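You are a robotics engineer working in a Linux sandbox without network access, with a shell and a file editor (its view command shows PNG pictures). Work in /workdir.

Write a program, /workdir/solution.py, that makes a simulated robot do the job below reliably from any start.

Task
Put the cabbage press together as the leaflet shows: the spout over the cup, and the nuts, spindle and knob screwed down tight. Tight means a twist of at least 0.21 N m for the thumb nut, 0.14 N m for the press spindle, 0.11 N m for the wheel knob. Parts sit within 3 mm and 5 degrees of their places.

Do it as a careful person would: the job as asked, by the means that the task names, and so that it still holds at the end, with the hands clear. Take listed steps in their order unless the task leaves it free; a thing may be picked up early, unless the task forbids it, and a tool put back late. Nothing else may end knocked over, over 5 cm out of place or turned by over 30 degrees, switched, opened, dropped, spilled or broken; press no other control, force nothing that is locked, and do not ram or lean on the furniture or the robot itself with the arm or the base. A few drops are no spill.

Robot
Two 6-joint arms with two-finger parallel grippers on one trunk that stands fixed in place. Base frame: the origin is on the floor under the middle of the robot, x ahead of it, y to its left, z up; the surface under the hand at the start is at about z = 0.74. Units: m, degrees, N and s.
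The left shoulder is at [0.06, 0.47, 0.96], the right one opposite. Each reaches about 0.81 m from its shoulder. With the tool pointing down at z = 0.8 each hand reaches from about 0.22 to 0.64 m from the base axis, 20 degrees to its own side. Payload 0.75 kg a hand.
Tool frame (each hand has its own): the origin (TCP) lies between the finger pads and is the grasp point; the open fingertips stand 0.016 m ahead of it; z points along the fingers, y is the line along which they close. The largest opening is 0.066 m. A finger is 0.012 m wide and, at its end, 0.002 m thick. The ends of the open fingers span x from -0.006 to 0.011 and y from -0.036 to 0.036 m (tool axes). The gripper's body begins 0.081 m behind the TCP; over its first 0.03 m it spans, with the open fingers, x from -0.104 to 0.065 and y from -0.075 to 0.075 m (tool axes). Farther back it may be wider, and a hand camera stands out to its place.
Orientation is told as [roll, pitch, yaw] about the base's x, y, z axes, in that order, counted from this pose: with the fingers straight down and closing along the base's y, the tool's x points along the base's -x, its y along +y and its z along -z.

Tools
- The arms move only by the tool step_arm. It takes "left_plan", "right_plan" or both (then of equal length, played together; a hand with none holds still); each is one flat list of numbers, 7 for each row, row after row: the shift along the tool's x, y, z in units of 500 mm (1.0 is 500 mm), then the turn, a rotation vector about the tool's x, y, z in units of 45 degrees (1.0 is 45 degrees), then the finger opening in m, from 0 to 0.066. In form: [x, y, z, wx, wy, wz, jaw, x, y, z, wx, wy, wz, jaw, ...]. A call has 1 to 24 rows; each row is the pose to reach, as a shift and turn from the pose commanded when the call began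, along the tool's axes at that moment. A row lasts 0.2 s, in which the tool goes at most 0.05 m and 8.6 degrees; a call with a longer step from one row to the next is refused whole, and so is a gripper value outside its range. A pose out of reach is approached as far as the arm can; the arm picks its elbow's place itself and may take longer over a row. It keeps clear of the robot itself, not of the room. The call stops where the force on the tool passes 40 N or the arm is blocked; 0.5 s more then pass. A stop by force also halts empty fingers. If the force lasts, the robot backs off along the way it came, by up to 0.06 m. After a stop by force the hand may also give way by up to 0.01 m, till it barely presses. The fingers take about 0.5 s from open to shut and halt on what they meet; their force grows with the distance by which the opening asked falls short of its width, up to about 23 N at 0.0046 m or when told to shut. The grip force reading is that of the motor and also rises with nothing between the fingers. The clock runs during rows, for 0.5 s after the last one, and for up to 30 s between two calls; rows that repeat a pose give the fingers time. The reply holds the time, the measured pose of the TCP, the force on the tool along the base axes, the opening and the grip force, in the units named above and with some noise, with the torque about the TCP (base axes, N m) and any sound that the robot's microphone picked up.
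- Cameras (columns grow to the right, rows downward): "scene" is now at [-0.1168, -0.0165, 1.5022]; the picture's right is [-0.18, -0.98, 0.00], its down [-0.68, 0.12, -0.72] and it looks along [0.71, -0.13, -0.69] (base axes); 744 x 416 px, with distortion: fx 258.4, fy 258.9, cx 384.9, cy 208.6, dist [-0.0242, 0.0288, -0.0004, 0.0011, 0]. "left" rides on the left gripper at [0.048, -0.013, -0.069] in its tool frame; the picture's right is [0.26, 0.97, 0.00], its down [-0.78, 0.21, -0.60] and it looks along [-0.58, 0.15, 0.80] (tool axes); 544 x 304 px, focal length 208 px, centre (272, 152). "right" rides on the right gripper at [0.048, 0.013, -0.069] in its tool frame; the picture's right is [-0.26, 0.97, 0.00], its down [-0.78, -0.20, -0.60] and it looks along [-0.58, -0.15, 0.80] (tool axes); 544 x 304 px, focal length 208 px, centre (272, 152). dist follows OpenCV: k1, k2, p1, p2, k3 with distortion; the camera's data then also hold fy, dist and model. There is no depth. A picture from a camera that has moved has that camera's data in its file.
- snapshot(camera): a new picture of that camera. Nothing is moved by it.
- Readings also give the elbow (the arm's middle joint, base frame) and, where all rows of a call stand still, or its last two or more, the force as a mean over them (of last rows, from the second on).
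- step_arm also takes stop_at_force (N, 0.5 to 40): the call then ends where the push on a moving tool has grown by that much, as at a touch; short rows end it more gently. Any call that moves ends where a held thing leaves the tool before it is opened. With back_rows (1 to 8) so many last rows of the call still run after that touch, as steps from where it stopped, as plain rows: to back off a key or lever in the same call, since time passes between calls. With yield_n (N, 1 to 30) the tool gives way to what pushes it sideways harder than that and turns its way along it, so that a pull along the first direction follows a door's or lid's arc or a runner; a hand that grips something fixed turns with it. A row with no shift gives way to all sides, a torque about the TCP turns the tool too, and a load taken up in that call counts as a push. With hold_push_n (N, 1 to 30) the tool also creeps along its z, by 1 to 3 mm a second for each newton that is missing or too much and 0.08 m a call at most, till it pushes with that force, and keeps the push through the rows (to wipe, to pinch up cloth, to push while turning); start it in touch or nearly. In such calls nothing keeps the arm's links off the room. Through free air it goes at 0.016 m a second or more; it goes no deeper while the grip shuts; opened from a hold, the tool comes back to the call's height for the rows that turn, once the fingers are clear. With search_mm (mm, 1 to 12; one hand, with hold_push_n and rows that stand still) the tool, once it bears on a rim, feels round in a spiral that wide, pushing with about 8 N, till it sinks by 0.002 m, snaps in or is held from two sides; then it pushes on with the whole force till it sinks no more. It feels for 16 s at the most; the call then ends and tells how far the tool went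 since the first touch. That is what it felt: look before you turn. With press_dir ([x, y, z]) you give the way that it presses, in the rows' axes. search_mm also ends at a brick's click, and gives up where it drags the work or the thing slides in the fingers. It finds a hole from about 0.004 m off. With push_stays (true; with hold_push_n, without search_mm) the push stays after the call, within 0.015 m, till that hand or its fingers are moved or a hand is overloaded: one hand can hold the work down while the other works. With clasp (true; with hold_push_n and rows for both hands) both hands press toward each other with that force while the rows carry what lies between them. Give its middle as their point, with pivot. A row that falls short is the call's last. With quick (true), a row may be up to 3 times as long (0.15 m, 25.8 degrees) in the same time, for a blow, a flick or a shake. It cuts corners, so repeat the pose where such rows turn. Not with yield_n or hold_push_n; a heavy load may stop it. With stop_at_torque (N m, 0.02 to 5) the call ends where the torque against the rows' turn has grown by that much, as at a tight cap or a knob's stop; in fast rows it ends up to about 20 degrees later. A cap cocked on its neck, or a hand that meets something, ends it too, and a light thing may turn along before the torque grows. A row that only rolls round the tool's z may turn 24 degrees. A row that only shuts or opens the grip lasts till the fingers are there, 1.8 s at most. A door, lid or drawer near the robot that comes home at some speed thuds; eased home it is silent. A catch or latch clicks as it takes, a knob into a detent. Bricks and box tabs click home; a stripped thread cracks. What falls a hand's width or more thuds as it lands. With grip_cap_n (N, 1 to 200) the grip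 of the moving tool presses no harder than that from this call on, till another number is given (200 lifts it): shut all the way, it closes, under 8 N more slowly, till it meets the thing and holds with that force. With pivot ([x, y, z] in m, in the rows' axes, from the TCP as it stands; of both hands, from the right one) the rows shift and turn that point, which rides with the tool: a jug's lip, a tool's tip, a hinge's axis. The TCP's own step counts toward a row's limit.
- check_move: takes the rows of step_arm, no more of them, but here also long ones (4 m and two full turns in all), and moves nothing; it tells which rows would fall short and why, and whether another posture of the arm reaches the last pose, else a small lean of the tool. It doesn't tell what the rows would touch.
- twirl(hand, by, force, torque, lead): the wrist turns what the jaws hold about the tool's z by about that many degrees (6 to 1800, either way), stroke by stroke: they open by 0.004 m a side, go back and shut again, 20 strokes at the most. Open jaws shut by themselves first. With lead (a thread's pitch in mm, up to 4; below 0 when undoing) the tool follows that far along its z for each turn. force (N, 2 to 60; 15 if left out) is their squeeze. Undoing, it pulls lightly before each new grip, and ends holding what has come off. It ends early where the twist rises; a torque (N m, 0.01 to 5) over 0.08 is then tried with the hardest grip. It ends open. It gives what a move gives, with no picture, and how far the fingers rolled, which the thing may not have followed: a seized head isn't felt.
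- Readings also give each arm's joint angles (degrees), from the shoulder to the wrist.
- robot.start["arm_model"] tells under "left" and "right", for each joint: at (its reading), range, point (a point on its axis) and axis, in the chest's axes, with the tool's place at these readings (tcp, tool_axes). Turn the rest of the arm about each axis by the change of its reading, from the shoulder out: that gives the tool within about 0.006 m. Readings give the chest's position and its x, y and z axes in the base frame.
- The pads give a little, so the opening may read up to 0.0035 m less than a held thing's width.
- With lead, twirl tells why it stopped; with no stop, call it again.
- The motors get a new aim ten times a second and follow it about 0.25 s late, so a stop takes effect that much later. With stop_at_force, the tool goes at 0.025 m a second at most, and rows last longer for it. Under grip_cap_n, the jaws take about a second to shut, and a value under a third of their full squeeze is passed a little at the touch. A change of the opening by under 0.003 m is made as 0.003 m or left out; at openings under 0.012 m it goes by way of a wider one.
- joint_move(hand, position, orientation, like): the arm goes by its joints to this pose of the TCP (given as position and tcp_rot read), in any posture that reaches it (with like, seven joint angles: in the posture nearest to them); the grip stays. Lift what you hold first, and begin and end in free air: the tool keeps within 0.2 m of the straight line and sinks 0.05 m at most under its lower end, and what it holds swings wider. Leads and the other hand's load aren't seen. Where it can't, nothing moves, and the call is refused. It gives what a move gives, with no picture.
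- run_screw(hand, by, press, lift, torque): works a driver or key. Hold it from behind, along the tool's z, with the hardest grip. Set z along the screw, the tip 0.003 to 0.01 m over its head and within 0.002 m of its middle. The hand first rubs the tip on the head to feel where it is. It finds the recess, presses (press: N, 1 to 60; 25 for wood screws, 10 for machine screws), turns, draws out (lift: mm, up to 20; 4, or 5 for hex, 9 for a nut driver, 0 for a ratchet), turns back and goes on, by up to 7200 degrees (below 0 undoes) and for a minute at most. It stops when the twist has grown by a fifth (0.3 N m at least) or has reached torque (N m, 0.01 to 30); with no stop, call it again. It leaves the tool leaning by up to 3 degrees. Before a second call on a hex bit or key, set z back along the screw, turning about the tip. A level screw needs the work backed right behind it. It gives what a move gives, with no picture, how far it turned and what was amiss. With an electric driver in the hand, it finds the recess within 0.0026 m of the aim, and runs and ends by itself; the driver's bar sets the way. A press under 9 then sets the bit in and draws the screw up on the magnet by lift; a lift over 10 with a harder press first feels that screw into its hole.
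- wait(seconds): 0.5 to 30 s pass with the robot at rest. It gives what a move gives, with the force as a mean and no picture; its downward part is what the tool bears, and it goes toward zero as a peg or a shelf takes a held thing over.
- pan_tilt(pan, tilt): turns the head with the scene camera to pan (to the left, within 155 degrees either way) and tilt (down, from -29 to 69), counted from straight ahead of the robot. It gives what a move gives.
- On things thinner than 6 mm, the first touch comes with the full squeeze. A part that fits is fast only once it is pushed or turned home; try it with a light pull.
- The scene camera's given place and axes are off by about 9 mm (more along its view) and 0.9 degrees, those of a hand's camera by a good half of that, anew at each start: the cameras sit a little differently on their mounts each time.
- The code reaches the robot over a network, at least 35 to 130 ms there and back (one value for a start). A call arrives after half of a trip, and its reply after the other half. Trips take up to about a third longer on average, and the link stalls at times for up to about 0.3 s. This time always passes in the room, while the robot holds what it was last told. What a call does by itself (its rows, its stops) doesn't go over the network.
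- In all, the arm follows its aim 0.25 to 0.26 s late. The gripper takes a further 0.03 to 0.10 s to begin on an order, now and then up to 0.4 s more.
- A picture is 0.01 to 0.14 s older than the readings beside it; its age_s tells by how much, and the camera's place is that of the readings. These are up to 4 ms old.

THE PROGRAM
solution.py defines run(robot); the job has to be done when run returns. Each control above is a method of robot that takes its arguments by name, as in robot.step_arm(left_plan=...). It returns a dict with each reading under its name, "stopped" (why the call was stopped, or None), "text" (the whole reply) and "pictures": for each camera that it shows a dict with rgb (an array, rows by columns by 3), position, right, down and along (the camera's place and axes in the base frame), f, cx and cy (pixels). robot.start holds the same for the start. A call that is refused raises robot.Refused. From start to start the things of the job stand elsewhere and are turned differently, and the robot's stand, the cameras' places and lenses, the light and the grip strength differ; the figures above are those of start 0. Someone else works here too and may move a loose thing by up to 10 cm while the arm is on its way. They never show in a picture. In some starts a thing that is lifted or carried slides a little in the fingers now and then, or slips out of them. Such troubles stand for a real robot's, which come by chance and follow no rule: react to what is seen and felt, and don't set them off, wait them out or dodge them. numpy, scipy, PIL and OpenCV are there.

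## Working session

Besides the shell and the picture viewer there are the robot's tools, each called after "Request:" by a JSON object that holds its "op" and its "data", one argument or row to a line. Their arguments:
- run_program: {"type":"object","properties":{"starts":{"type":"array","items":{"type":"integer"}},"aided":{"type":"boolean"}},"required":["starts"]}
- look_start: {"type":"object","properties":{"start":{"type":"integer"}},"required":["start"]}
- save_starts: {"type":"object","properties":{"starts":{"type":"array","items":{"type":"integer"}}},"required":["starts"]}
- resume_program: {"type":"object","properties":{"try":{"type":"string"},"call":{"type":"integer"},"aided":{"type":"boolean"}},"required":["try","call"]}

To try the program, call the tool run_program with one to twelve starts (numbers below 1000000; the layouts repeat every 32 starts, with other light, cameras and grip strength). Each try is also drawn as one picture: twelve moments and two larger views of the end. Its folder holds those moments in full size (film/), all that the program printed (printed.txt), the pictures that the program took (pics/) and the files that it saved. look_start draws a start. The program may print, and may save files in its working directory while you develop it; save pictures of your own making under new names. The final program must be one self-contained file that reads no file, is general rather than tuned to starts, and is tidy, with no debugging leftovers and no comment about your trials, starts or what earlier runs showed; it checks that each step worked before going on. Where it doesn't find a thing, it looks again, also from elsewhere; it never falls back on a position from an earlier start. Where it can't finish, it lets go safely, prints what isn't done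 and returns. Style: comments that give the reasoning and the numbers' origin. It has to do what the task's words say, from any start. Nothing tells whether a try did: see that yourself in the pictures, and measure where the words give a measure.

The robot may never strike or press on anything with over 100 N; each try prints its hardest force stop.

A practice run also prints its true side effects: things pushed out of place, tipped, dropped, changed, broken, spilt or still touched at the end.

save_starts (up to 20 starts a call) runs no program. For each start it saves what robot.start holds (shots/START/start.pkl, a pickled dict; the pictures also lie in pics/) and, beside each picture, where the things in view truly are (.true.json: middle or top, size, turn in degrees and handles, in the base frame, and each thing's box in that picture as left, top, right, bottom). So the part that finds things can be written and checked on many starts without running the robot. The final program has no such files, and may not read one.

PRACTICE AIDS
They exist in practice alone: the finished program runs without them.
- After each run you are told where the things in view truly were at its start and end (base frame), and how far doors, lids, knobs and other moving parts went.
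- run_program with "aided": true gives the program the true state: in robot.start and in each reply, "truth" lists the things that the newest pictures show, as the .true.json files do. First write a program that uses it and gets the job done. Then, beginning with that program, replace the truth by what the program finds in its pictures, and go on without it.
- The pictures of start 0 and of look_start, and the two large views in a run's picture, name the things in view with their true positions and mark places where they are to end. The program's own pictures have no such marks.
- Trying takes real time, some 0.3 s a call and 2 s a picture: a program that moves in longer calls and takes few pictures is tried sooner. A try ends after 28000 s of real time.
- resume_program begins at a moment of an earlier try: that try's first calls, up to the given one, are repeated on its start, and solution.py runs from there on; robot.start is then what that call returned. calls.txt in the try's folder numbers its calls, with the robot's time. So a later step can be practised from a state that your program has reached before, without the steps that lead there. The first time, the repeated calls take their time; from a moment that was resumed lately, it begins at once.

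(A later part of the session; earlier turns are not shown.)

```bash
cd /workdir; cat src/m_search.py
```

```text
from k_screws import *

# ----------------------------------------------------------------------------
# Finding things. The scene camera sees the whole kit but only at 4 mm a pixel, so it gives leads;
# a part counts as found once the hands' cameras have seen it from near, and from two sides.
# ----------------------------------------------------------------------------

Lead = namedtuple('Lead', 'score name pose')
ON_BOARD = {'sleeve left': (-60, 0, 11.3), 'sleeve right': (-5, 0, 11.3), 'spindle': (55, 0, 1)}     # pegs and socket, in mm
# Large things first: what they cover is then ruled out for the small ones.
SEARCH_ORDER = ('board', 'basket', 'pan', 'beam', 'plunger', 'wheel', 'sleeve left', 'sleeve right',
                'cup', 'knob', 'spindle', 'nut left', 'nut right')
BRASS = ('spindle', 'nut left', 'nut right')         # from afar these look alike
CELL = 0.1                               # within a square this wide a part looks the same but for a shift
SURE_FIT, FAIR_FIT = 0.62, 0.5           # a near view of a part mostly fits better than the first, a look-alike worse


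def rests(kind):
    """The poses at the origin in which a part may lie, as far as they look different."""
    yaws = dict(base=range(-30, 31, 10), leaflet=range(-12, 13, 4), beam=range(0, 180, 10), board=range(0, 360, 10),
                spindle=range(0, 360, 20), sleeve=range(0, 180, 10)).get(kind, [0])
    rest = dict(spindle=pose((-0.047, 0, TABLE + 0.01), about(1, 85 * DEG)),
                sleeve=pose((-0.06, 0, TABLE + 0.01), ALONG_X)).get(kind, standing(0, 0))
    return [pose(axes=about(2, yaw * DEG)) @ rest for yaw in yaws]


def middle_of(name, T):
    return carry(T, MIDDLE[kind_of(name)])


def squares(low, high):
    return [(x, y, 0) for x in np.arange(low[0], high[0], CELL) + CELL / 2 for y in np.arange(low[1], high[1], CELL) + CELL / 2]


class Search:
    def __init__(self, arms, eyes):
        self.arms, self.eyes, self.world = arms, eyes, arms.world
        self.area = (0.25, -0.3), (0.75, 0.4)            # at first, all that both arms might reach
        self.seen_once, self.looks = {}, 0               # the line of sight to each part that only one picture has shown

    def scan(self, camera, picture, name, spots, width=CELL, poses=None):
        """Where the picture looks most like a part, within squares round some spots: leads, the best first."""
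        world, kind, eye = self.world, kind_of(name), self.world.at(camera + ' camera')
        poses, leads = rests(kind) if poses is None else poses, []
        fingers = world.solids(camera) if camera in HANDS else ()
        for spot in spots:
            # Edges are blurred by as much as the steps between the trial poses move them.
            pixel = size(eye[:3, 3] - spot - TABLE * EZ) / picture.focal[0]
            blur = 2 ** int(np.clip(np.rint(np.log2((7 if BOUND[kind] > 0.08 and len(poses) > 1 else 3.5) * MM / pixel)), 0, 2))
            steps = np.arange(-width / 2, width / 2, pixel * (0.8 * blur + 0.4))
            shifts = np.stack(np.meshgrid(steps, steps, 0), -1).reshape(-1, 3)
            for T in (shifted(T, spot) for T in poses):
                edges = Edges(picture, eye, world.solids(name, T), fingers, 3 * blur)
                if len(edges) >= 8:
                    at = edges.at + np.einsum('eij,tj->tei', edges.motion(eye, T[:3, 3])[..., :3], shifts)
                    colours = edges.colours(at) ** 0.7
                    likely = np.argsort(-colours)[:len(shifts) if len(poses) == 1 else 80]
                    scores = colours[likely] * edges.support(at[likely], blur) * min(1, len(edges) / 15)
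                    leads += [Lead(scores[k], name, shifted(T, shifts[likely[k]])) for k in np.argsort(-scores)[:10]]
        distinct = []
        for lead in sorted(leads, key=lambda lead: -lead.score):
            if len(distinct) < 10 and all(np.abs(lead.pose - other.pose)[:3].max(0) @ (0, 0, 0.02, 1) > 0.02
                                          or lead.pose[:3, 0] @ other.pose[:3, 0] < 0 for other in distinct):
                distinct.append(lead)
        return [lead for lead in distinct if lead.score > 0.1 and self.vacant(lead.name, lead.pose)]

    def vacant(self, name, T):
        """Whether no other thing is known to fill the place of a part at that pose."""
        others = standing_parts(self.world, name, *['board'] * (name in ON_BOARD and lean_of(T) < 20 * DEG))
        skin = moved(T, SKIN[kind_of(name)] * [1, 1, 1, 0])
        return np.mean(Room(self.world, None, others, floor=False).gaps(skin[:, None]) < 3 * MM) < 0.3

    def shown(self, camera, picture, name, T):
        """The share of a part at that pose that is in the picture and not hidden by other things."""
        eye, skin = self.world.at(camera + ' camera'), SKIN[kind_of(name)]
        points = carry(T, skin[::1 + len(skin) // 60, :3])
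        depth = first_hits(self.world.scenery(camera + ' camera', name), eye[:3, 3], unit(points - eye[:3, 3]))[0]
        free = depth > np.linalg.norm(points - eye[:3, 3], axis=1) - 0.012
        return np.mean(free & picture.inside(picture.pixels(carry(inverse(eye), points))))

    def sight(self, camera, name):
        return middle_of(name, self.world.at(name)) - self.world.at(camera + ' camera')[:3, 3]

    def spun(self, camera, picture, name, T):
        """A round part's pose with the yaw at which its spout or spokes show best."""
        def support(T):
            solids, first = self.world.solids(name, T), DETAIL[name]
            edges = Edges(picture, self.world.at(camera + ' camera'), solids[first:], solids[:first], 2)
            return edges.support(edges.at, 1) * len(edges) / (len(edges) + 8) if len(edges) else 0
        return max((T @ pose(axes=about(2, yaw * DEG)) for yaw in np.arange(0, 360 if name == 'pan' else 120, 2)), key=support)

    def prove(self, camera, picture, name, poses):
        """Fit a part from each of these poses; if the best fit is good, the part is taken to be there."""
        world, kind, trials = self.world, kind_of(name), []

        def fit_from(T):
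            askew = name == 'spindle' and lean_of(T) > 20 * DEG          # it may rock, or lie on another part
            world.add(name, T, doubt(np.array([4, 4, 3 if askew else 0.3]), np.array([7, 7, 7] if askew else [0.2, 0.2, 4])))
            return Fit(world, camera + ' camera', picture, name).run()

        for T in poses:
            fit = fit_from(T)
            if fit.count and kind in ('pan', 'wheel'):
                fit = fit_from(self.spun(camera, picture, name, fit.result()))
            if fit.count and fit.colours() > 0.12 and self.vacant(name, fit.result()):
                trials.append((min(fit.quality, 0.2 + fit.detail()), fit))
                note(f'        prove {name}: q={fit.quality:.2f} d={trials[-1][0]:.2f} c={fit.colours():.2f} n={fit.count}', middle_of(name, fit.result()), round(yaw_of(fit.result()) / DEG))  #dev
        worth, fit = max(trials, key=lambda trial: trial[0], default=(0, None))
        if worth < (SURE_FIT if camera in HANDS and self.looks < 20 else FAIR_FIT):
            return False
        fit_from(fit.expected)
        fit.absorb()
        world.lost.discard(name)
        if camera in HANDS:
            self.seen_once[name] = unit(self.sight(camera, name))
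        return True

    def leads(self, camera, picture, name):
        """The best leads to a part in one picture. Sleeves are sought off the board only once that is found."""
        eye, sleeve = inverse(self.world.at(camera + ' camera')), kind_of(name) == 'sleeve'
        spots = [spot for spot in squares(*self.area) if picture.inside(picture.pixels(carry(eye, spot + TABLE * EZ)), -15)]
        if sleeve and ('board' in self.world.lost or self.looks < 12):
            return []
        leads = self.scan(camera, picture, name, spots) + (self.scan(camera, picture, name, spots, poses=[standing(0, 0)]) if sleeve else [])
        return sorted(leads, key=lambda lead: -lead.score)[:3 if name in BRASS else 2]

    def follow(self, camera, picture, lead):
        """Search the picture closely round a lead."""
        upright = lean_of(lead.pose) < 20 * DEG and kind_of(lead.name) == 'sleeve'
        spot = middle_of(lead.name, lead.pose) if lead.name in ON_BOARD else lead.pose[:3, 3]
        for name in BRASS if lead.name in BRASS else [lead.name]:
            if name in self.world.lost:
                near = self.scan(camera, picture, name, [spot * [1, 1, 0]], 0.08 if name == 'beam' else 0.04, [standing(0, 0)] if upright else None)
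                self.prove(camera, picture, name, [lead.pose for lead in near[:3]])

    def board_leads(self):
        """The board's pegs and its socket, for the lost parts that belong there."""
        world = self.world
        return [Lead(1, name, world.at('board') @ pose(np.multiply(ON_BOARD[spot], MM)))
                for name in ON_BOARD if name in world.lost and 'board' not in world.lost
                for spot in ON_BOARD if kind_of(spot) == kind_of(name)]

    def visit(self, point, aside=0.0):
        """A near picture of a point, by the hand that gets there best: (hand, picture), or None.

        The first looks come from above or, for a second view, from that far aside; later ones from anywhere.
        """
        self.looks += 1
        for hand in sorted(HANDS, key=lambda hand: range_to(hand, point)):
            slant, heading = (35, heading_to(hand, point) + aside) if aside else (15, None)
            if self.looks > 16:
                slant, heading = self.world.random.uniform((10, -np.pi), (40, np.pi))
            if self.eyes.face(hand, point, 0.26, slant * DEG, heading):
                return hand, self.eyes.picture(hand)
        return None

    def confirm(self, camera, picture, wanted=None):
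        """Fit the known parts. One that was seen only once is confirmed by a view from another side, or lost again."""
        for name in standing_parts(self.world, 'leaflet'):
            quality, sight = self.eyes.fit(camera, picture, name), self.sight(camera, name)
            if name in self.seen_once and (name == wanted or unit(sight) @ self.seen_once[name] < np.cos(20 * DEG)):
                plain = size(sight) < 0.4 and self.shown(camera, picture, name, self.world.at(name)) > 0.7
                if plain and not quality:
                    note('   REFUTED', name)  #dev
                    self.world.lost.add(name)
                if name == wanted or plain and not 0 < (quality or 0) < FAIR_FIT:
                    del self.seen_once[name]

    def find(self, overview):
        """Find all lost parts: by the leads, and when those run out by looking over the table square by square."""
        world, (low, high) = self.world, self.area
        self.looks, self.seen_once, board_looks = 0, {}, 0
        leads = [lead for name in SEARCH_ORDER if name in world.lost for lead in self.leads('scene', overview, name)]
        rounds = [np.array((x, y, TABLE)) for _ in range(2) for x in np.linspace(low[0] + 0.08, high[0] - 0.06, 3)
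                  for y in np.linspace(low[1] + 0.08, high[1] - 0.08, 5)]
        while world.lost or self.seen_once:
            due = [lead for lead in leads if lead.name in world.lost and self.vacant(lead.name, lead.pose)]
            note('LEADS', [(lead.name, round(float(lead.score), 2), *lead.pose[:2, 3].round(2).tolist()) for lead in due], world.lost, list(self.seen_once))  #dev
            target = wanted = None
            if self.looks > 80 or not (due or rounds or self.seen_once):
                raise Trouble('not found: the ' + ', the '.join(sorted(world.lost)))
            if self.board_leads() and board_looks < 2 and not due:
                board_looks += 1
                view = self.visit(world.at('board')[:3, 3] + 0.05 * EZ, (-1) ** board_looks * 50 * DEG)
            elif due:
                target = due[0]
                leads = [lead for lead in leads if lead is not target]
                view = self.visit(middle_of(target.name, target.pose))
            elif self.seen_once:
                wanted = next(iter(self.seen_once))
                view = self.visit(middle_of(wanted, world.at(wanted)), (-1) ** self.looks * 50 * DEG)
            else:
                view = self.visit(rounds.pop(0))
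            if view is None:
                self.seen_once.pop(wanted, None)
                continue
            self.confirm(*view, wanted)
            for lead in due:
                if lead.name in world.lost and self.vacant(lead.name, lead.pose) and (lead is target or self.shown(*view, lead.name, lead.pose) > 0.9):
                    self.follow(*view, lead)
            for lead in self.board_leads():
                if lead.name in world.lost and self.vacant(lead.name, lead.pose) and self.shown(*view, lead.name, lead.pose) > 0.6:
                    self.prove(*view, lead.name, [lead.pose])
            for name in SEARCH_ORDER:
                if name in world.lost and not any(lead.name == name for lead in due if lead is not target):
                    for lead in self.leads(*view, name):
                        if lead.score > 0.25 and name in world.lost:
                            self.follow(*view, lead)
                            leads += [lead] * (not target or size(middle_of(name, lead.pose) - middle_of(target.name, target.pose)) > 0.02)

    def overview(self):
        """The scene camera's picture, with both arms out of its way."""
        for hand in HANDS:
            self.arms.travel(hand, PARK[hand])
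        return self.eyes.picture('scene')

    def spot_large(self, overview, name, low, high):
        """Find a thing that is large enough for the scene camera alone."""
        self.world.lost.add(name)
        return self.prove('scene', overview, name, [lead.pose for lead in self.scan('scene', overview, name, squares(low, high))[:3]])

    def find_fingers(self, hand):
        """A hand's own fingers tell how its camera is mounted.

        One picture can be matched in two ways, about 8 mm apart; pictures at several openings cannot.
        """
        fits = []
        for opening in (0.04, 0.015, WIDE):
            self.arms.grip(hand, opening)
            fits.append(Fit(self.world, hand + ' camera', self.eyes.picture(hand), hand))
        steps = {tuple(np.rint(step[:3] / (3 * MM))): step for step in (fit.run().step for fit in fits * 5)}
        best = max(steps.values(), key=lambda step: sum(fit.refine(step).quality for fit in fits))
        note('   FINGERS', hand, [((step[:3] / MM).round().tolist(), round(sum(fit.refine(step).quality for fit in fits), 2)) for step in steps.values()])  #dev
        max((fit.refine(best) for fit in fits), key=lambda fit: fit.quality).absorb()

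    def calibrate(self, hand):
        """Views of the base from all round tell an arm's joint offsets."""
        middle, seen = self.world.at('base')[:3, 3] + 0.05 * EZ, []
        for far, slant, aside in ((0.33, 35, 0), (0.27, 45, -45), (0.27, 45, 45), (0.22, 25, 0), (0.25, 60, 0)):
            if self.eyes.face(hand, middle, far, slant * DEG, heading_to(hand, middle) + aside * DEG):
                if not seen:
                    self.find_fingers(hand)
                seen.append('base' in self.eyes.look(hand, 'base', hand))
        if sum(seen) < 3:
            raise Trouble(f'the {hand} camera does not find the base')

    def front_edge(self, overview):
        """The x of the table's near edge, or of what hides it: the first line across that is an edge nearly all along."""
        base, eye = self.world.at('base')[:3, 3], inverse(self.world.at('scene camera'))
        xs, ys = np.arange(base[0] - 0.125, PLATFORM.high[0], -2 * MM), base[1] + np.linspace(-0.3, 0.3, 60)
        colours = overview.sample(overview.pixels(carry(eye, np.stack(np.meshgrid(xs, ys, TABLE, indexing='ij'), -1)[:, :, 0])))
        steps = np.percentile(np.linalg.norm(colours[3:] - colours[:-3], axis=-1) / (colours[:-3].mean(-1) + 0.1), 30, axis=1)
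        return xs[np.argmax(np.r_[steps, np.inf] > 0.2) + 2]

    def survey(self):
        """Find the whole kit; returns the x of the table's near edge."""
        world, arms = self.world, self.arms
        world.lost.update(SEARCH_ORDER)
        for hand in HANDS:
            arms.glide(hand, shifted(world.at(hand), max(PARK[hand][2, 3] - world.at(hand)[2, 3], 0.01) * EZ), 0.03, free=True)
        for pan, tilt in ((0, 50), (-10, 45), (10, 55)):
            arms.call('pan_tilt', pan=pan, tilt=tilt)
            overview = self.overview()
            world.add('scene camera', overview.told, doubt(9, 0.9))
            if self.spot_large(overview, 'base', *self.area):
                break
        else:
            raise Trouble('not found: the base')
        x, y = world.at('base')[:2, 3]
        if not self.spot_large(overview, 'leaflet', (x + 0.08, y - 0.2), (x + 0.3, y + 0.2)):
            world.forget('leaflet')
        for hand in HANDS:
            self.calibrate(hand)
        front = self.front_edge(overview)
        self.area = (front, y - 0.42), (world.at('leaflet')[0, 3] if 'leaflet' in world.poses else x + 0.25, y + 0.47)
        self.find(overview)
        for kind in ('nut', 'sleeve'):
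            if world.at(kind + ' left')[1, 3] < world.at(kind + ' right')[1, 3]:
                world.swap(kind + ' left', kind + ' right')
        note_survey(world, front)  #dev
        return front

    def update(self):
        """After a trouble: see where the press stands, and find what is no longer where it was."""
        world, overview = self.world, self.overview()
        x, y = world.at('base')[:2, 3]
        if not self.eyes.fit('scene', overview, 'base') and not self.spot_large(overview, 'base', (x - 0.15, y - 0.15), (x + 0.15, y + 0.15)):
            world.add('base', standing(x, y), doubt(np.array([10, 10, 0.3]), np.array([0.2, 0.2, 4])))
            world.lost.discard('base')
            raise Trouble('not found: the base')
        for name in standing_parts(world, 'base', 'leaflet'):
            if world.parents[name] is None and self.eyes.fit('scene', overview, name) == 0 and self.shown('scene', overview, name, world.at(name)) > 0.8:
                world.lost.add(name)
        self.find(overview)
```

```bash
cd /workdir; cat src/a_geometry.py src/b_chain.py src/d_shapes.py
```

```text
from collections import namedtuple

import cv2
import numpy as np
from scipy.ndimage import map_coordinates
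from scipy.spatial import cKDTree
from scipy.spatial.transform import Rotation

# ----------------------------------------------------------------------------
# Geometry. Lengths are in m, a pose is a 4 x 4 matrix in the robot's base frame.
# ----------------------------------------------------------------------------

MM = 0.001
DEG = np.pi / 180
EX, EY, EZ = np.eye(3)
TABLE = 0.74                             # height of the work surface, from the task


def unit(v):
    return v / (np.linalg.norm(v, axis=-1, keepdims=True) + 1e-12)


def size(v):
    return float(np.linalg.norm(v))


def wrap(angle):
    return (angle + np.pi) % (2 * np.pi) - np.pi


def turn(vector):
    """The rotation matrix of a rotation vector."""
    return cv2.Rodrigues(np.asarray(vector, float))[0]


def turn_of(matrix):
    return Rotation.from_matrix(matrix[:3, :3]).as_rotvec()


def pose(place=(0, 0, 0), axes=np.eye(3)):
    T = np.zeros(np.broadcast_shapes(np.shape(place)[:-1], np.shape(axes)[:-2]) + (4, 4))
    T[..., :3, :3], T[..., :3, 3], T[..., 3, 3] = axes, place, 1
    return T


def inverse(T):
    return pose(-T[:3, :3].T @ T[:3, 3], T[:3, :3].T)


def carry(T, points):
    return np.asarray(points) @ T[:3, :3].T + T[:3, 3]


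def nudged(T, step):
    """T shifted by step[:3] and turned by step[3:] about its own origin, in outer axes."""
    return pose(T[:3, 3] + step[:3], turn(step[3:]) @ T[:3, :3])


def shifted(T, shift):
    return pose(T[..., :3, 3] + shift, T[..., :3, :3])


def step_between(A, B):
    """The step for which nudged(A, step) is B."""
    return np.r_[B[:3, 3] - A[:3, 3], turn_of(B[:3, :3] @ A[:3, :3].T)]


def passed_on(A, B):
    """The matrix that turns a nudge of pose A into that of pose B, which is fixed to it."""
    M = np.eye(6)
    M[:3, 3:] = np.cross(np.eye(3), B[:3, 3] - A[:3, 3]).T
    return M


def both(R):
    """The matrix that turns both halves of a nudge into other axes."""
    return np.kron(np.eye(2), R)


def doubt(shift, tilt):
    """The covariance of a nudge, from its deviations in mm and degrees."""
    return np.diag(np.r_[np.ones(3) * shift * MM, np.ones(3) * tilt * DEG] ** 2)


def standing(x, y, yaw=0.0, z=TABLE):
    return pose((x, y, z), turn(yaw * EZ))


def yaw_of(T):
    return np.arctan2(T[1, 0], T[0, 0])


def lean_of(T):
    return np.arccos(np.clip(T[2, 2], -1, 1))


def slab(start, way, low, high):
    """The stretch of each ray that lies between two parallel planes."""
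    way = np.where(np.abs(way) < 1e-9, 1e-9, way)
    a, b = (low - start) / way, (high - start) / way
    return np.minimum(a, b), np.maximum(a, b)


class Round:
    """A cylinder, cone or tube about its z axis; the measures are given in mm.

    edges names the outlines that show well in pictures: t top rim, b bottom rim,
    i and j top and bottom rim of the bore, s the two flanks.
    """

    def __init__(self, stuff, radius, z0, z1, edges='tbs', bore=0, top=None, at=(0, 0), axes=np.eye(3)):
        self.stuff, self.edges = stuff, edges
        self.r0, self.r1, self.bore = radius * MM, (top or radius) * MM, bore * MM
        self.z0, self.z1 = z0 * MM, z1 * MM
        self.frame = pose(np.r_[at, 0, 0][:3] * MM, axes)

    def outline(self, eye, spacing):
        """Points on the edges and flanks as seen from eye, each with its tangent."""
        rims = dict(t=(self.r1, self.z1), b=(self.r0, self.z0), i=(self.bore, self.z1), j=(self.bore, self.z0))
        for kind in self.edges:
            if kind in rims:
                r, z = rims[kind]
                a = np.linspace(0, 2 * np.pi, int(np.clip(2 * np.pi * r / spacing, 12, 90)), endpoint=False)
                yield np.c_[r * np.cos(a), r * np.sin(a), z + 0 * a], np.c_[-np.sin(a), np.cos(a), 0 * a]
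                continue
            slope = (self.r1 - self.r0) / (self.z1 - self.z0)
            ratio = (self.r0 + slope * (eye[2] - self.z0)) / (size(eye[:2]) + 1e-9)
            if abs(ratio) < 1:
                n = int(np.clip((self.z1 - self.z0) / spacing, 3, 40))
                z = self.z0 + (np.arange(n) + 0.5) / n * (self.z1 - self.z0)
                for a in np.arctan2(eye[1], eye[0]) + np.array([1, -1]) * np.arccos(ratio):
                    out = np.array([np.cos(a), np.sin(a), 0])
                    yield (np.outer(self.r0 + slope * (z - self.z0), out) + np.outer(z, EZ),
                           np.tile(unit(slope * out + EZ), (n, 1)))

    def cast(self, eye, rays):
        """How far each ray goes till it meets the solid, and the number of the face met."""
        def within(r, slope):
            r_eye, r_way = r + slope * (eye[2] - self.z0), slope * rays[:, 2]
            a = np.maximum(rays[:, 0] ** 2 + rays[:, 1] ** 2 - r_way ** 2, 1e-9)
            b = rays[:, :2] @ eye[:2] - r_eye * r_way
            d = b * b - a * (eye[:2] @ eye[:2] - r_eye ** 2)
            root = np.sqrt(np.abs(d))
            return np.where(d > 0, (-b - root) / a, np.inf), np.where(d > 0, (-b + root) / a, -np.inf)

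        near, far = slab(eye[2], rays[:, 2], self.z0, self.z1)
        enter, leave = within(self.r0, (self.r1 - self.r0) / (self.z1 - self.z0))
        face, near, far = (enter > near).astype(int), np.maximum(near, enter), np.minimum(far, leave)
        if self.bore:
            enter, leave = within(self.bore, 0)
            hollow = (near > enter) & (near < leave)
            face, near = np.where(hollow, 2, face), np.where(hollow, leave, near)
        return np.where((near < far) & (near > 0), near, np.inf), face

    def distance(self, points):
        r = np.hypot(points[..., 0], points[..., 1])
        across = np.maximum(r - max(self.r0, self.r1), self.bore - r if self.bore else -1)
        along = np.maximum(self.z0 - points[..., 2], points[..., 2] - self.z1)
        return np.hypot(np.maximum(across, 0), np.maximum(along, 0)) + np.minimum(np.maximum(across, along), 0)


class Block:
    """A box, given in mm; edges as for Round, with s for the upright ones."""

    def __init__(self, stuff, xs, ys, zs, edges='tbs', axes=np.eye(3)):
        self.stuff, self.edges, self.frame = stuff, edges, pose(axes=axes)
        self.low, self.high = np.array([xs, ys, zs]).T * MM

    def outline(self, eye, spacing):
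        (x0, y0, z0), (x1, y1, z1) = self.low, self.high
        ring = [(x0, y0), (x1, y0), (x1, y1), (x0, y1)]
        for a, b in zip(ring, ring[1:] + ring[:1]):
            lines = dict(t=((*a, z1), (*b, z1)), b=((*a, z0), (*b, z0)), s=((*a, z0), (*a, z1)))
            for p, q in (np.array(lines[kind]) for kind in self.edges):
                n = int(np.clip(size(q - p) / spacing, 2, 40))
                yield p + np.outer((np.arange(n) + 1) / (n + 1), q - p), np.tile(unit(q - p), (n, 1))

    def cast(self, eye, rays):
        near, far = slab(eye, rays, self.low, self.high)
        face, near, far = near.argmax(1), near.max(1), far.min(1)
        return np.where((near < far) & (near > 0), near, np.inf), face

    def distance(self, points):
        out = np.maximum(self.low - points, points - self.high)
        return np.linalg.norm(np.maximum(out, 0), axis=-1) + np.minimum(out.max(-1), 0)


class Wedge:
    """The solid between two level rectangles, each given as (x0, x1, y0, y1, z) in mm."""

    def __init__(self, stuff, foot, tip, edges=True):
        self.stuff, self.frame = stuff, np.eye(4)
        foot, tip = (np.array([(x0, y0, z), (x1, y0, z), (x1, y1, z), (x0, y1, z)]) * MM
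                     for x0, x1, y0, y1, z in (foot, tip))
        self.lines = [*zip(foot, tip), *zip(tip, np.roll(tip, 1, 0))] if edges else []
        self.normals = np.vstack([unit(np.cross(np.roll(foot, -1, 0) - foot, tip - foot)), -EZ, EZ])
        self.levels = (self.normals * np.vstack([foot, foot[0], tip[0]])).sum(1)
        self.corners = foot, tip

    def outline(self, eye, spacing):
        for p, q in self.lines:
            n = int(np.clip(size(q - p) / spacing, 1, 25))
            yield p + np.outer((np.arange(n) + 1) / (n + 1), q - p), np.tile(unit(q - p), (n, 1))

    def cast(self, eye, rays):
        closing = rays @ self.normals.T
        way = (self.levels - self.normals @ eye) / np.where(np.abs(closing) < 1e-9, 1e-9, closing)
        enter, far = np.where(closing < 0, way, -np.inf), np.where(closing >= 0, way, np.inf).min(1)
        near = enter.max(1)
        return np.where((near < far) & (near > 0), near, np.inf), enter.argmax(1)

    def distance(self, points):
        return (points @ self.normals.T - self.levels).max(-1)
from rec import S, note, note_call, note_picture, note_fit, note_aim, note_survey, checkpoint, truth_of  #dev
from a_geometry import *

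# ----------------------------------------------------------------------------
# The arms' kinematics, as robot.start["arm_model"] gives them. Joints, in radians:
# waist, shoulder, elbow, forearm roll, wrist pitch, wrist roll. All functions take
# one posture or an array of them.
# ----------------------------------------------------------------------------

HANDS = ('left', 'right')
OTHER = dict(left='right', right='left')
SHOULDER = dict(left=np.array([0.06, 0.47, 0.96]), right=np.array([0.06, -0.47, 0.96]))
UPPER_ARM, FOREARM, HAND = np.array([0.0595, 0, 0.3]), 0.3, 0.1997
REACH = size(UPPER_ARM) + FOREARM                                  # shoulder to wrist, stretched
# Inside the joints' ranges by more than their offsets; the wrist stays bent one way, so it never flips.
JOINT_LOW = np.array([-120, -60, 0, -85, 17, -166]) * DEG
JOINT_HIGH = np.array([120, 67, 150, 85, 120, 166]) * DEG
FINGERS_DOWN = np.diag([-1.0, 1.0, -1.0])


def about(axis, angles):
    """Rotation matrices about the x, y or z axis (0, 1, 2)."""
    c, s = np.cos(angles), np.sin(angles)
    i, j = (axis + 1) % 3, (axis + 2) % 3
    R = np.zeros(np.shape(angles) + (3, 3))
    R[..., axis, axis], R[..., i, i], R[..., j, j], R[..., j, i], R[..., i, j] = 1, c, c, s, -s
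    return R


def aimed(heading, tilt, roll=0.0):
    """Tool axes with the fingers tilted from straight down toward a heading."""
    return about(2, heading) @ about(1, -np.asarray(tilt)) @ FINGERS_DOWN @ about(2, roll)


def heading_to(hand, point):
    way = point - SHOULDER[hand]
    return np.arctan2(way[..., 1], way[..., 0])


def range_to(hand, point):
    return np.linalg.norm(point[..., :2] - SHOULDER[hand][:2], axis=-1)


def links(hand, q):
    """The poses of upper arm, forearm, rolled forearm, wrist and tool."""
    waist = about(2, q[..., 0])
    upper, fore = waist @ about(1, q[..., 1]), waist @ about(1, q[..., 1] + q[..., 2])
    rolled = fore @ about(2, q[..., 3])
    bent = rolled @ about(1, q[..., 4])
    elbow = SHOULDER[hand] + upper @ UPPER_ARM
    wrist = elbow + FOREARM * fore[..., 2]
    return (pose(SHOULDER[hand], upper), pose(elbow, fore), pose(wrist, rolled), pose(wrist, bent),
            pose(wrist + HAND * bent[..., 2], bent @ about(2, q[..., 5])))


def tool_at(hand, q):
    return links(hand, q)[-1]


def joints_for(hand, T):
    """The joints for a tool pose, and the reach that is left over (below 0: out of reach or range)."""
    wrist = T[..., :3, 3] - HAND * T[..., :3, 2] - SHOULDER[hand]
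    far, upper, crook = np.linalg.norm(wrist, axis=-1), size(UPPER_ARM), np.arctan2(*UPPER_ARM[::2])
    bend = np.arccos(np.clip((far ** 2 - upper ** 2 - FOREARM ** 2) / (2 * upper * FOREARM), -1, 1))
    waist = np.arctan2(wrist[..., 1], wrist[..., 0])
    rise = (np.arctan2(np.hypot(wrist[..., 0], wrist[..., 1]), wrist[..., 2])
            - np.arctan2(FOREARM * np.sin(bend), upper + FOREARM * np.cos(bend)))
    M = np.swapaxes(about(2, waist) @ about(1, rise + bend), -1, -2) @ T[..., :3, :3]
    q = np.stack([waist, rise - crook, bend + crook, np.arctan2(M[..., 1, 2], M[..., 0, 2]),
                  np.arccos(np.clip(M[..., 2, 2], -1, 1)), np.arctan2(M[..., 2, 1], -M[..., 2, 0])], -1)
    inside = np.minimum(q - JOINT_LOW, JOINT_HIGH - q).min(-1)
    return q, np.where(inside > 0, REACH - far, np.minimum(inside, REACH - far))


def jacobian(hand, q):
    """The tool's nudge for a small turn of each joint."""
    upper, fore, rolled, bent, tool = links(hand, q)
    axes = np.array([EZ, upper[:3, 1], fore[:3, 1], fore[:3, 2], rolled[:3, 1], bent[:3, 2]])
    levers = tool[:3, 3] - np.array([T[:3, 3] for T in (upper, upper, fore, fore, bent, bent)])
    return np.vstack([np.cross(axes, levers).T, axes.T])


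def read_pose(reading, hand):
    axes = Rotation.from_euler('xyz', reading[hand + '_tcp_rot'], degrees=True).as_matrix() @ FINGERS_DOWN
    return pose(reading[hand + '_position'], axes)
from b_chain import *
from c_pictures import *

# ----------------------------------------------------------------------------
# Shapes, in mm, as measured in close-up pictures. A part's origin is the middle of its
# foot, with z up as it sits in the press.
# ----------------------------------------------------------------------------

ROD_Y, RING_X = 85, -78                  # from the pedestal's axis, with x away from the robot
ALONG_X = about(1, np.pi / 2)
SHAPES = dict(
    base=[Block('green', (-111.5, 59.3), (-104.4, 104.4), (3, 12.4)),
          Round('green', 45.3, 12.4, 45.6, top=40),
          Round('steel', 27.3, 12.4, 17.9, 'ti', bore=24.1, at=(RING_X, 0)),
          *[Round('steel', 3.6, 12.4, 152, 's', at=(0, y)) for y in (-ROD_Y, ROD_Y)],
          *[Round('steel', 3.3, 152, 167, 'ts', at=(0, y)) for y in (-ROD_Y, ROD_Y)]],
    cup=[Round('white', 22.5, 1, 26, 'tis', bore=20.1, top=23.7), Round('white', 20.1, 0, 3, '')],
    pan=[Round('steel', 60, 3, 30, 'tis', bore=57.4), Round('steel', 57.4, 0, 8, ''),
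         Round('steel', 42.4, 8, 13.3, 't'), Round('steel', 4, 60, 79, 'ts', at=(0, 0, 8), axes=ALONG_X)],
    basket=[Round('wood', 48.3, 1, 62, 'tijs', bore=43.6)],
    plunger=[Round('wood', 42.1, 1, 8.7), Round('steel', 10.3, 8.7, 65, 'ts')],
    sleeve=[Round('steel', 9.9, 0, 121, 'tbis', bore=4.6)],
    beam=[Block('green', (-103, 103), (-15.9, 15.9), (0.5, 16)),
          *[Round('hole', r, 15.9, 16.05, 't', at=(x, 0)) for x, r in ((-ROD_Y, 3.9), (0, 6.3), (ROD_Y, 3.9))]],
    nut=[Round('brass', 14.6, 4.9, 15, 'tbsi', bore=4.5), Round('brass', 9, 0, 4.9, '')],
    spindle=[Round('steel', 6.6, 0.5, 40, 'bs'), Round('brass', 13.6, 40, 55), Round('steel', 3.4, 55, 81.5, 'ts')],
    wheel=[Round('red', 45.8, 2.6, 10.1, 'tbijs', bore=37.8), Round('red', 11.9, 0, 14, 'ti', bore=4.2),
           *[Round('red', 3.2, 12, 38, 's', at=(0, 0, 6.5), axes=about(2, a * DEG) @ ALONG_X) for a in (0, 120, 240)]],
    knob=[Round('black', 12.6, 0.5, 17.9), Round('black', 12.6, 17.9, 23, 'ts', top=7.9)],
    board=[Block('wood', (-84.7, 84.7), (-29.6, 29.6), (0, 11.3)), Round('wood', 14, 11.3, 36, 'ti', bore=7.1, at=(55, 0))],
    leaflet=[Block('paper', (0, 1), (-210, 210), (0, 305), axes=about(1, 30 * DEG))])


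DETAIL = dict(board=1, pan=3, wheel=2, beam=1)       # from this solid on, a shape tells what its outline cannot: socket, spout, spokes, holes
BY_WALL = ('pan', 'basket', 'wheel')       # too wide for the fingers, so held by the wall or rim


def kind_of(name):
    return name.split()[0]


def finger(side):
    """One finger of the shut gripper: its tapered end, whose edges show well, and its root."""
    def level(x0, x1, inner, outer, z):
        return (x0, x1, *sorted((side * inner, side * outer)), z)
    return [Wedge('finger', level(-15.4, 16.6, 3.8, 19.9, -25), level(-1.35, 8.95, 0, 0.1, 15.5)),
            Wedge('finger', level(-27, 35, 6, 25, -58), level(-16, 19, 3.8, 21, -25), edges=False),
            Wedge('finger', level(-22, 28, 6, 26, -81), level(-27, 35, 6, 25, -58), edges=False)]


FINGERS = {side: finger(side) for side in (1, -1)}
RAIL = Block('black', (-25, 25), (-75, 75), (-102, -81), '')
MOTOR = Block('black', (-28, 28), (-32, 32), (-165, -102), '')
CAMERA = Block('black', (25, 65), (-28, 28), (-98, -66), '')
BRACKET = Block('black', (-104, -25), (-24, 24), (-150, -81), '')
WRIST, LOWER_ARM, UPPER = Round('black', 38, -30, 60, ''), Round('black', 38, -300, 0, ''), Round('black', 45, 0, 300, '')
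PLATFORM = Block('black', (-300, 175), (-700, 700), (740, 835), '')      # what the arms stand on, from the table's height up


def finger_balls():
    """Balls that fill the +y finger, with its pad; a row is x, y, z and radius."""
    zs = (-75, -58, -40, -25, -14, -5, 2, 7, 11, 14.5)
    low, high = np.interp(zs, (-58, -25, 0, 16), (-27, -16, -7, -6)), np.interp(zs, (-58, -25, 16), (35, 19, 9.5))
    inner, outer = np.interp(zs, (-58, -25, -5), (6, 3.8, 0)), np.interp(zs, (-58, -25, 16), (26, 20.5, 2))
    return np.array([(x, (a + b) / 2, z, (b - a) / 2) for z, x0, x1, a, b in zip(zs, low, high, inner, outer)
                     for x in np.linspace(x0 + (b - a) / 2, x1 - (b - a) / 2, 4)]) * MM


def block_balls(block, radius):
    grid = [np.linspace(a + 0.7 * radius, b - 0.7 * radius, max(round((b - a) / (1.5 * radius)), 1))
            for a, b in zip(block.low, block.high)]
    return np.array([(x, y, z, radius) for x in grid[0] for y in grid[1] for z in grid[2]])


def skin_balls(kind, pitch=11 * MM):
    """Balls that cover a part's surface."""
    grid = np.stack(np.meshgrid(*[np.arange(-20, 26) * pitch] * 3), -1).reshape(-1, 3)
    off = np.min([solid.distance(carry(inverse(solid.frame), grid)) for solid in SHAPES[kind]], 0)
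    near = np.abs(off) < 0.5 * pitch
    return np.c_[grid[near], np.maximum(1 * MM - off[near], 0)]


FINGER_BALLS = finger_balls()
BODY_BALLS = np.vstack([block_balls(RAIL, 17 * MM), block_balls(MOTOR, 24 * MM),
                        block_balls(CAMERA, 16 * MM), block_balls(BRACKET, 19 * MM)])
SKIN = {kind: skin_balls(kind) for kind in SHAPES}
# The middle and radius of a ball round each part.
MIDDLE = {kind: (balls[:, :3].min(0) + balls[:, :3].max(0)) / 2 for kind, balls in SKIN.items()}
BOUND = {kind: np.linalg.norm(balls[:, :3] - MIDDLE[kind], axis=1).max() + 8 * MM for kind, balls in SKIN.items()}
```

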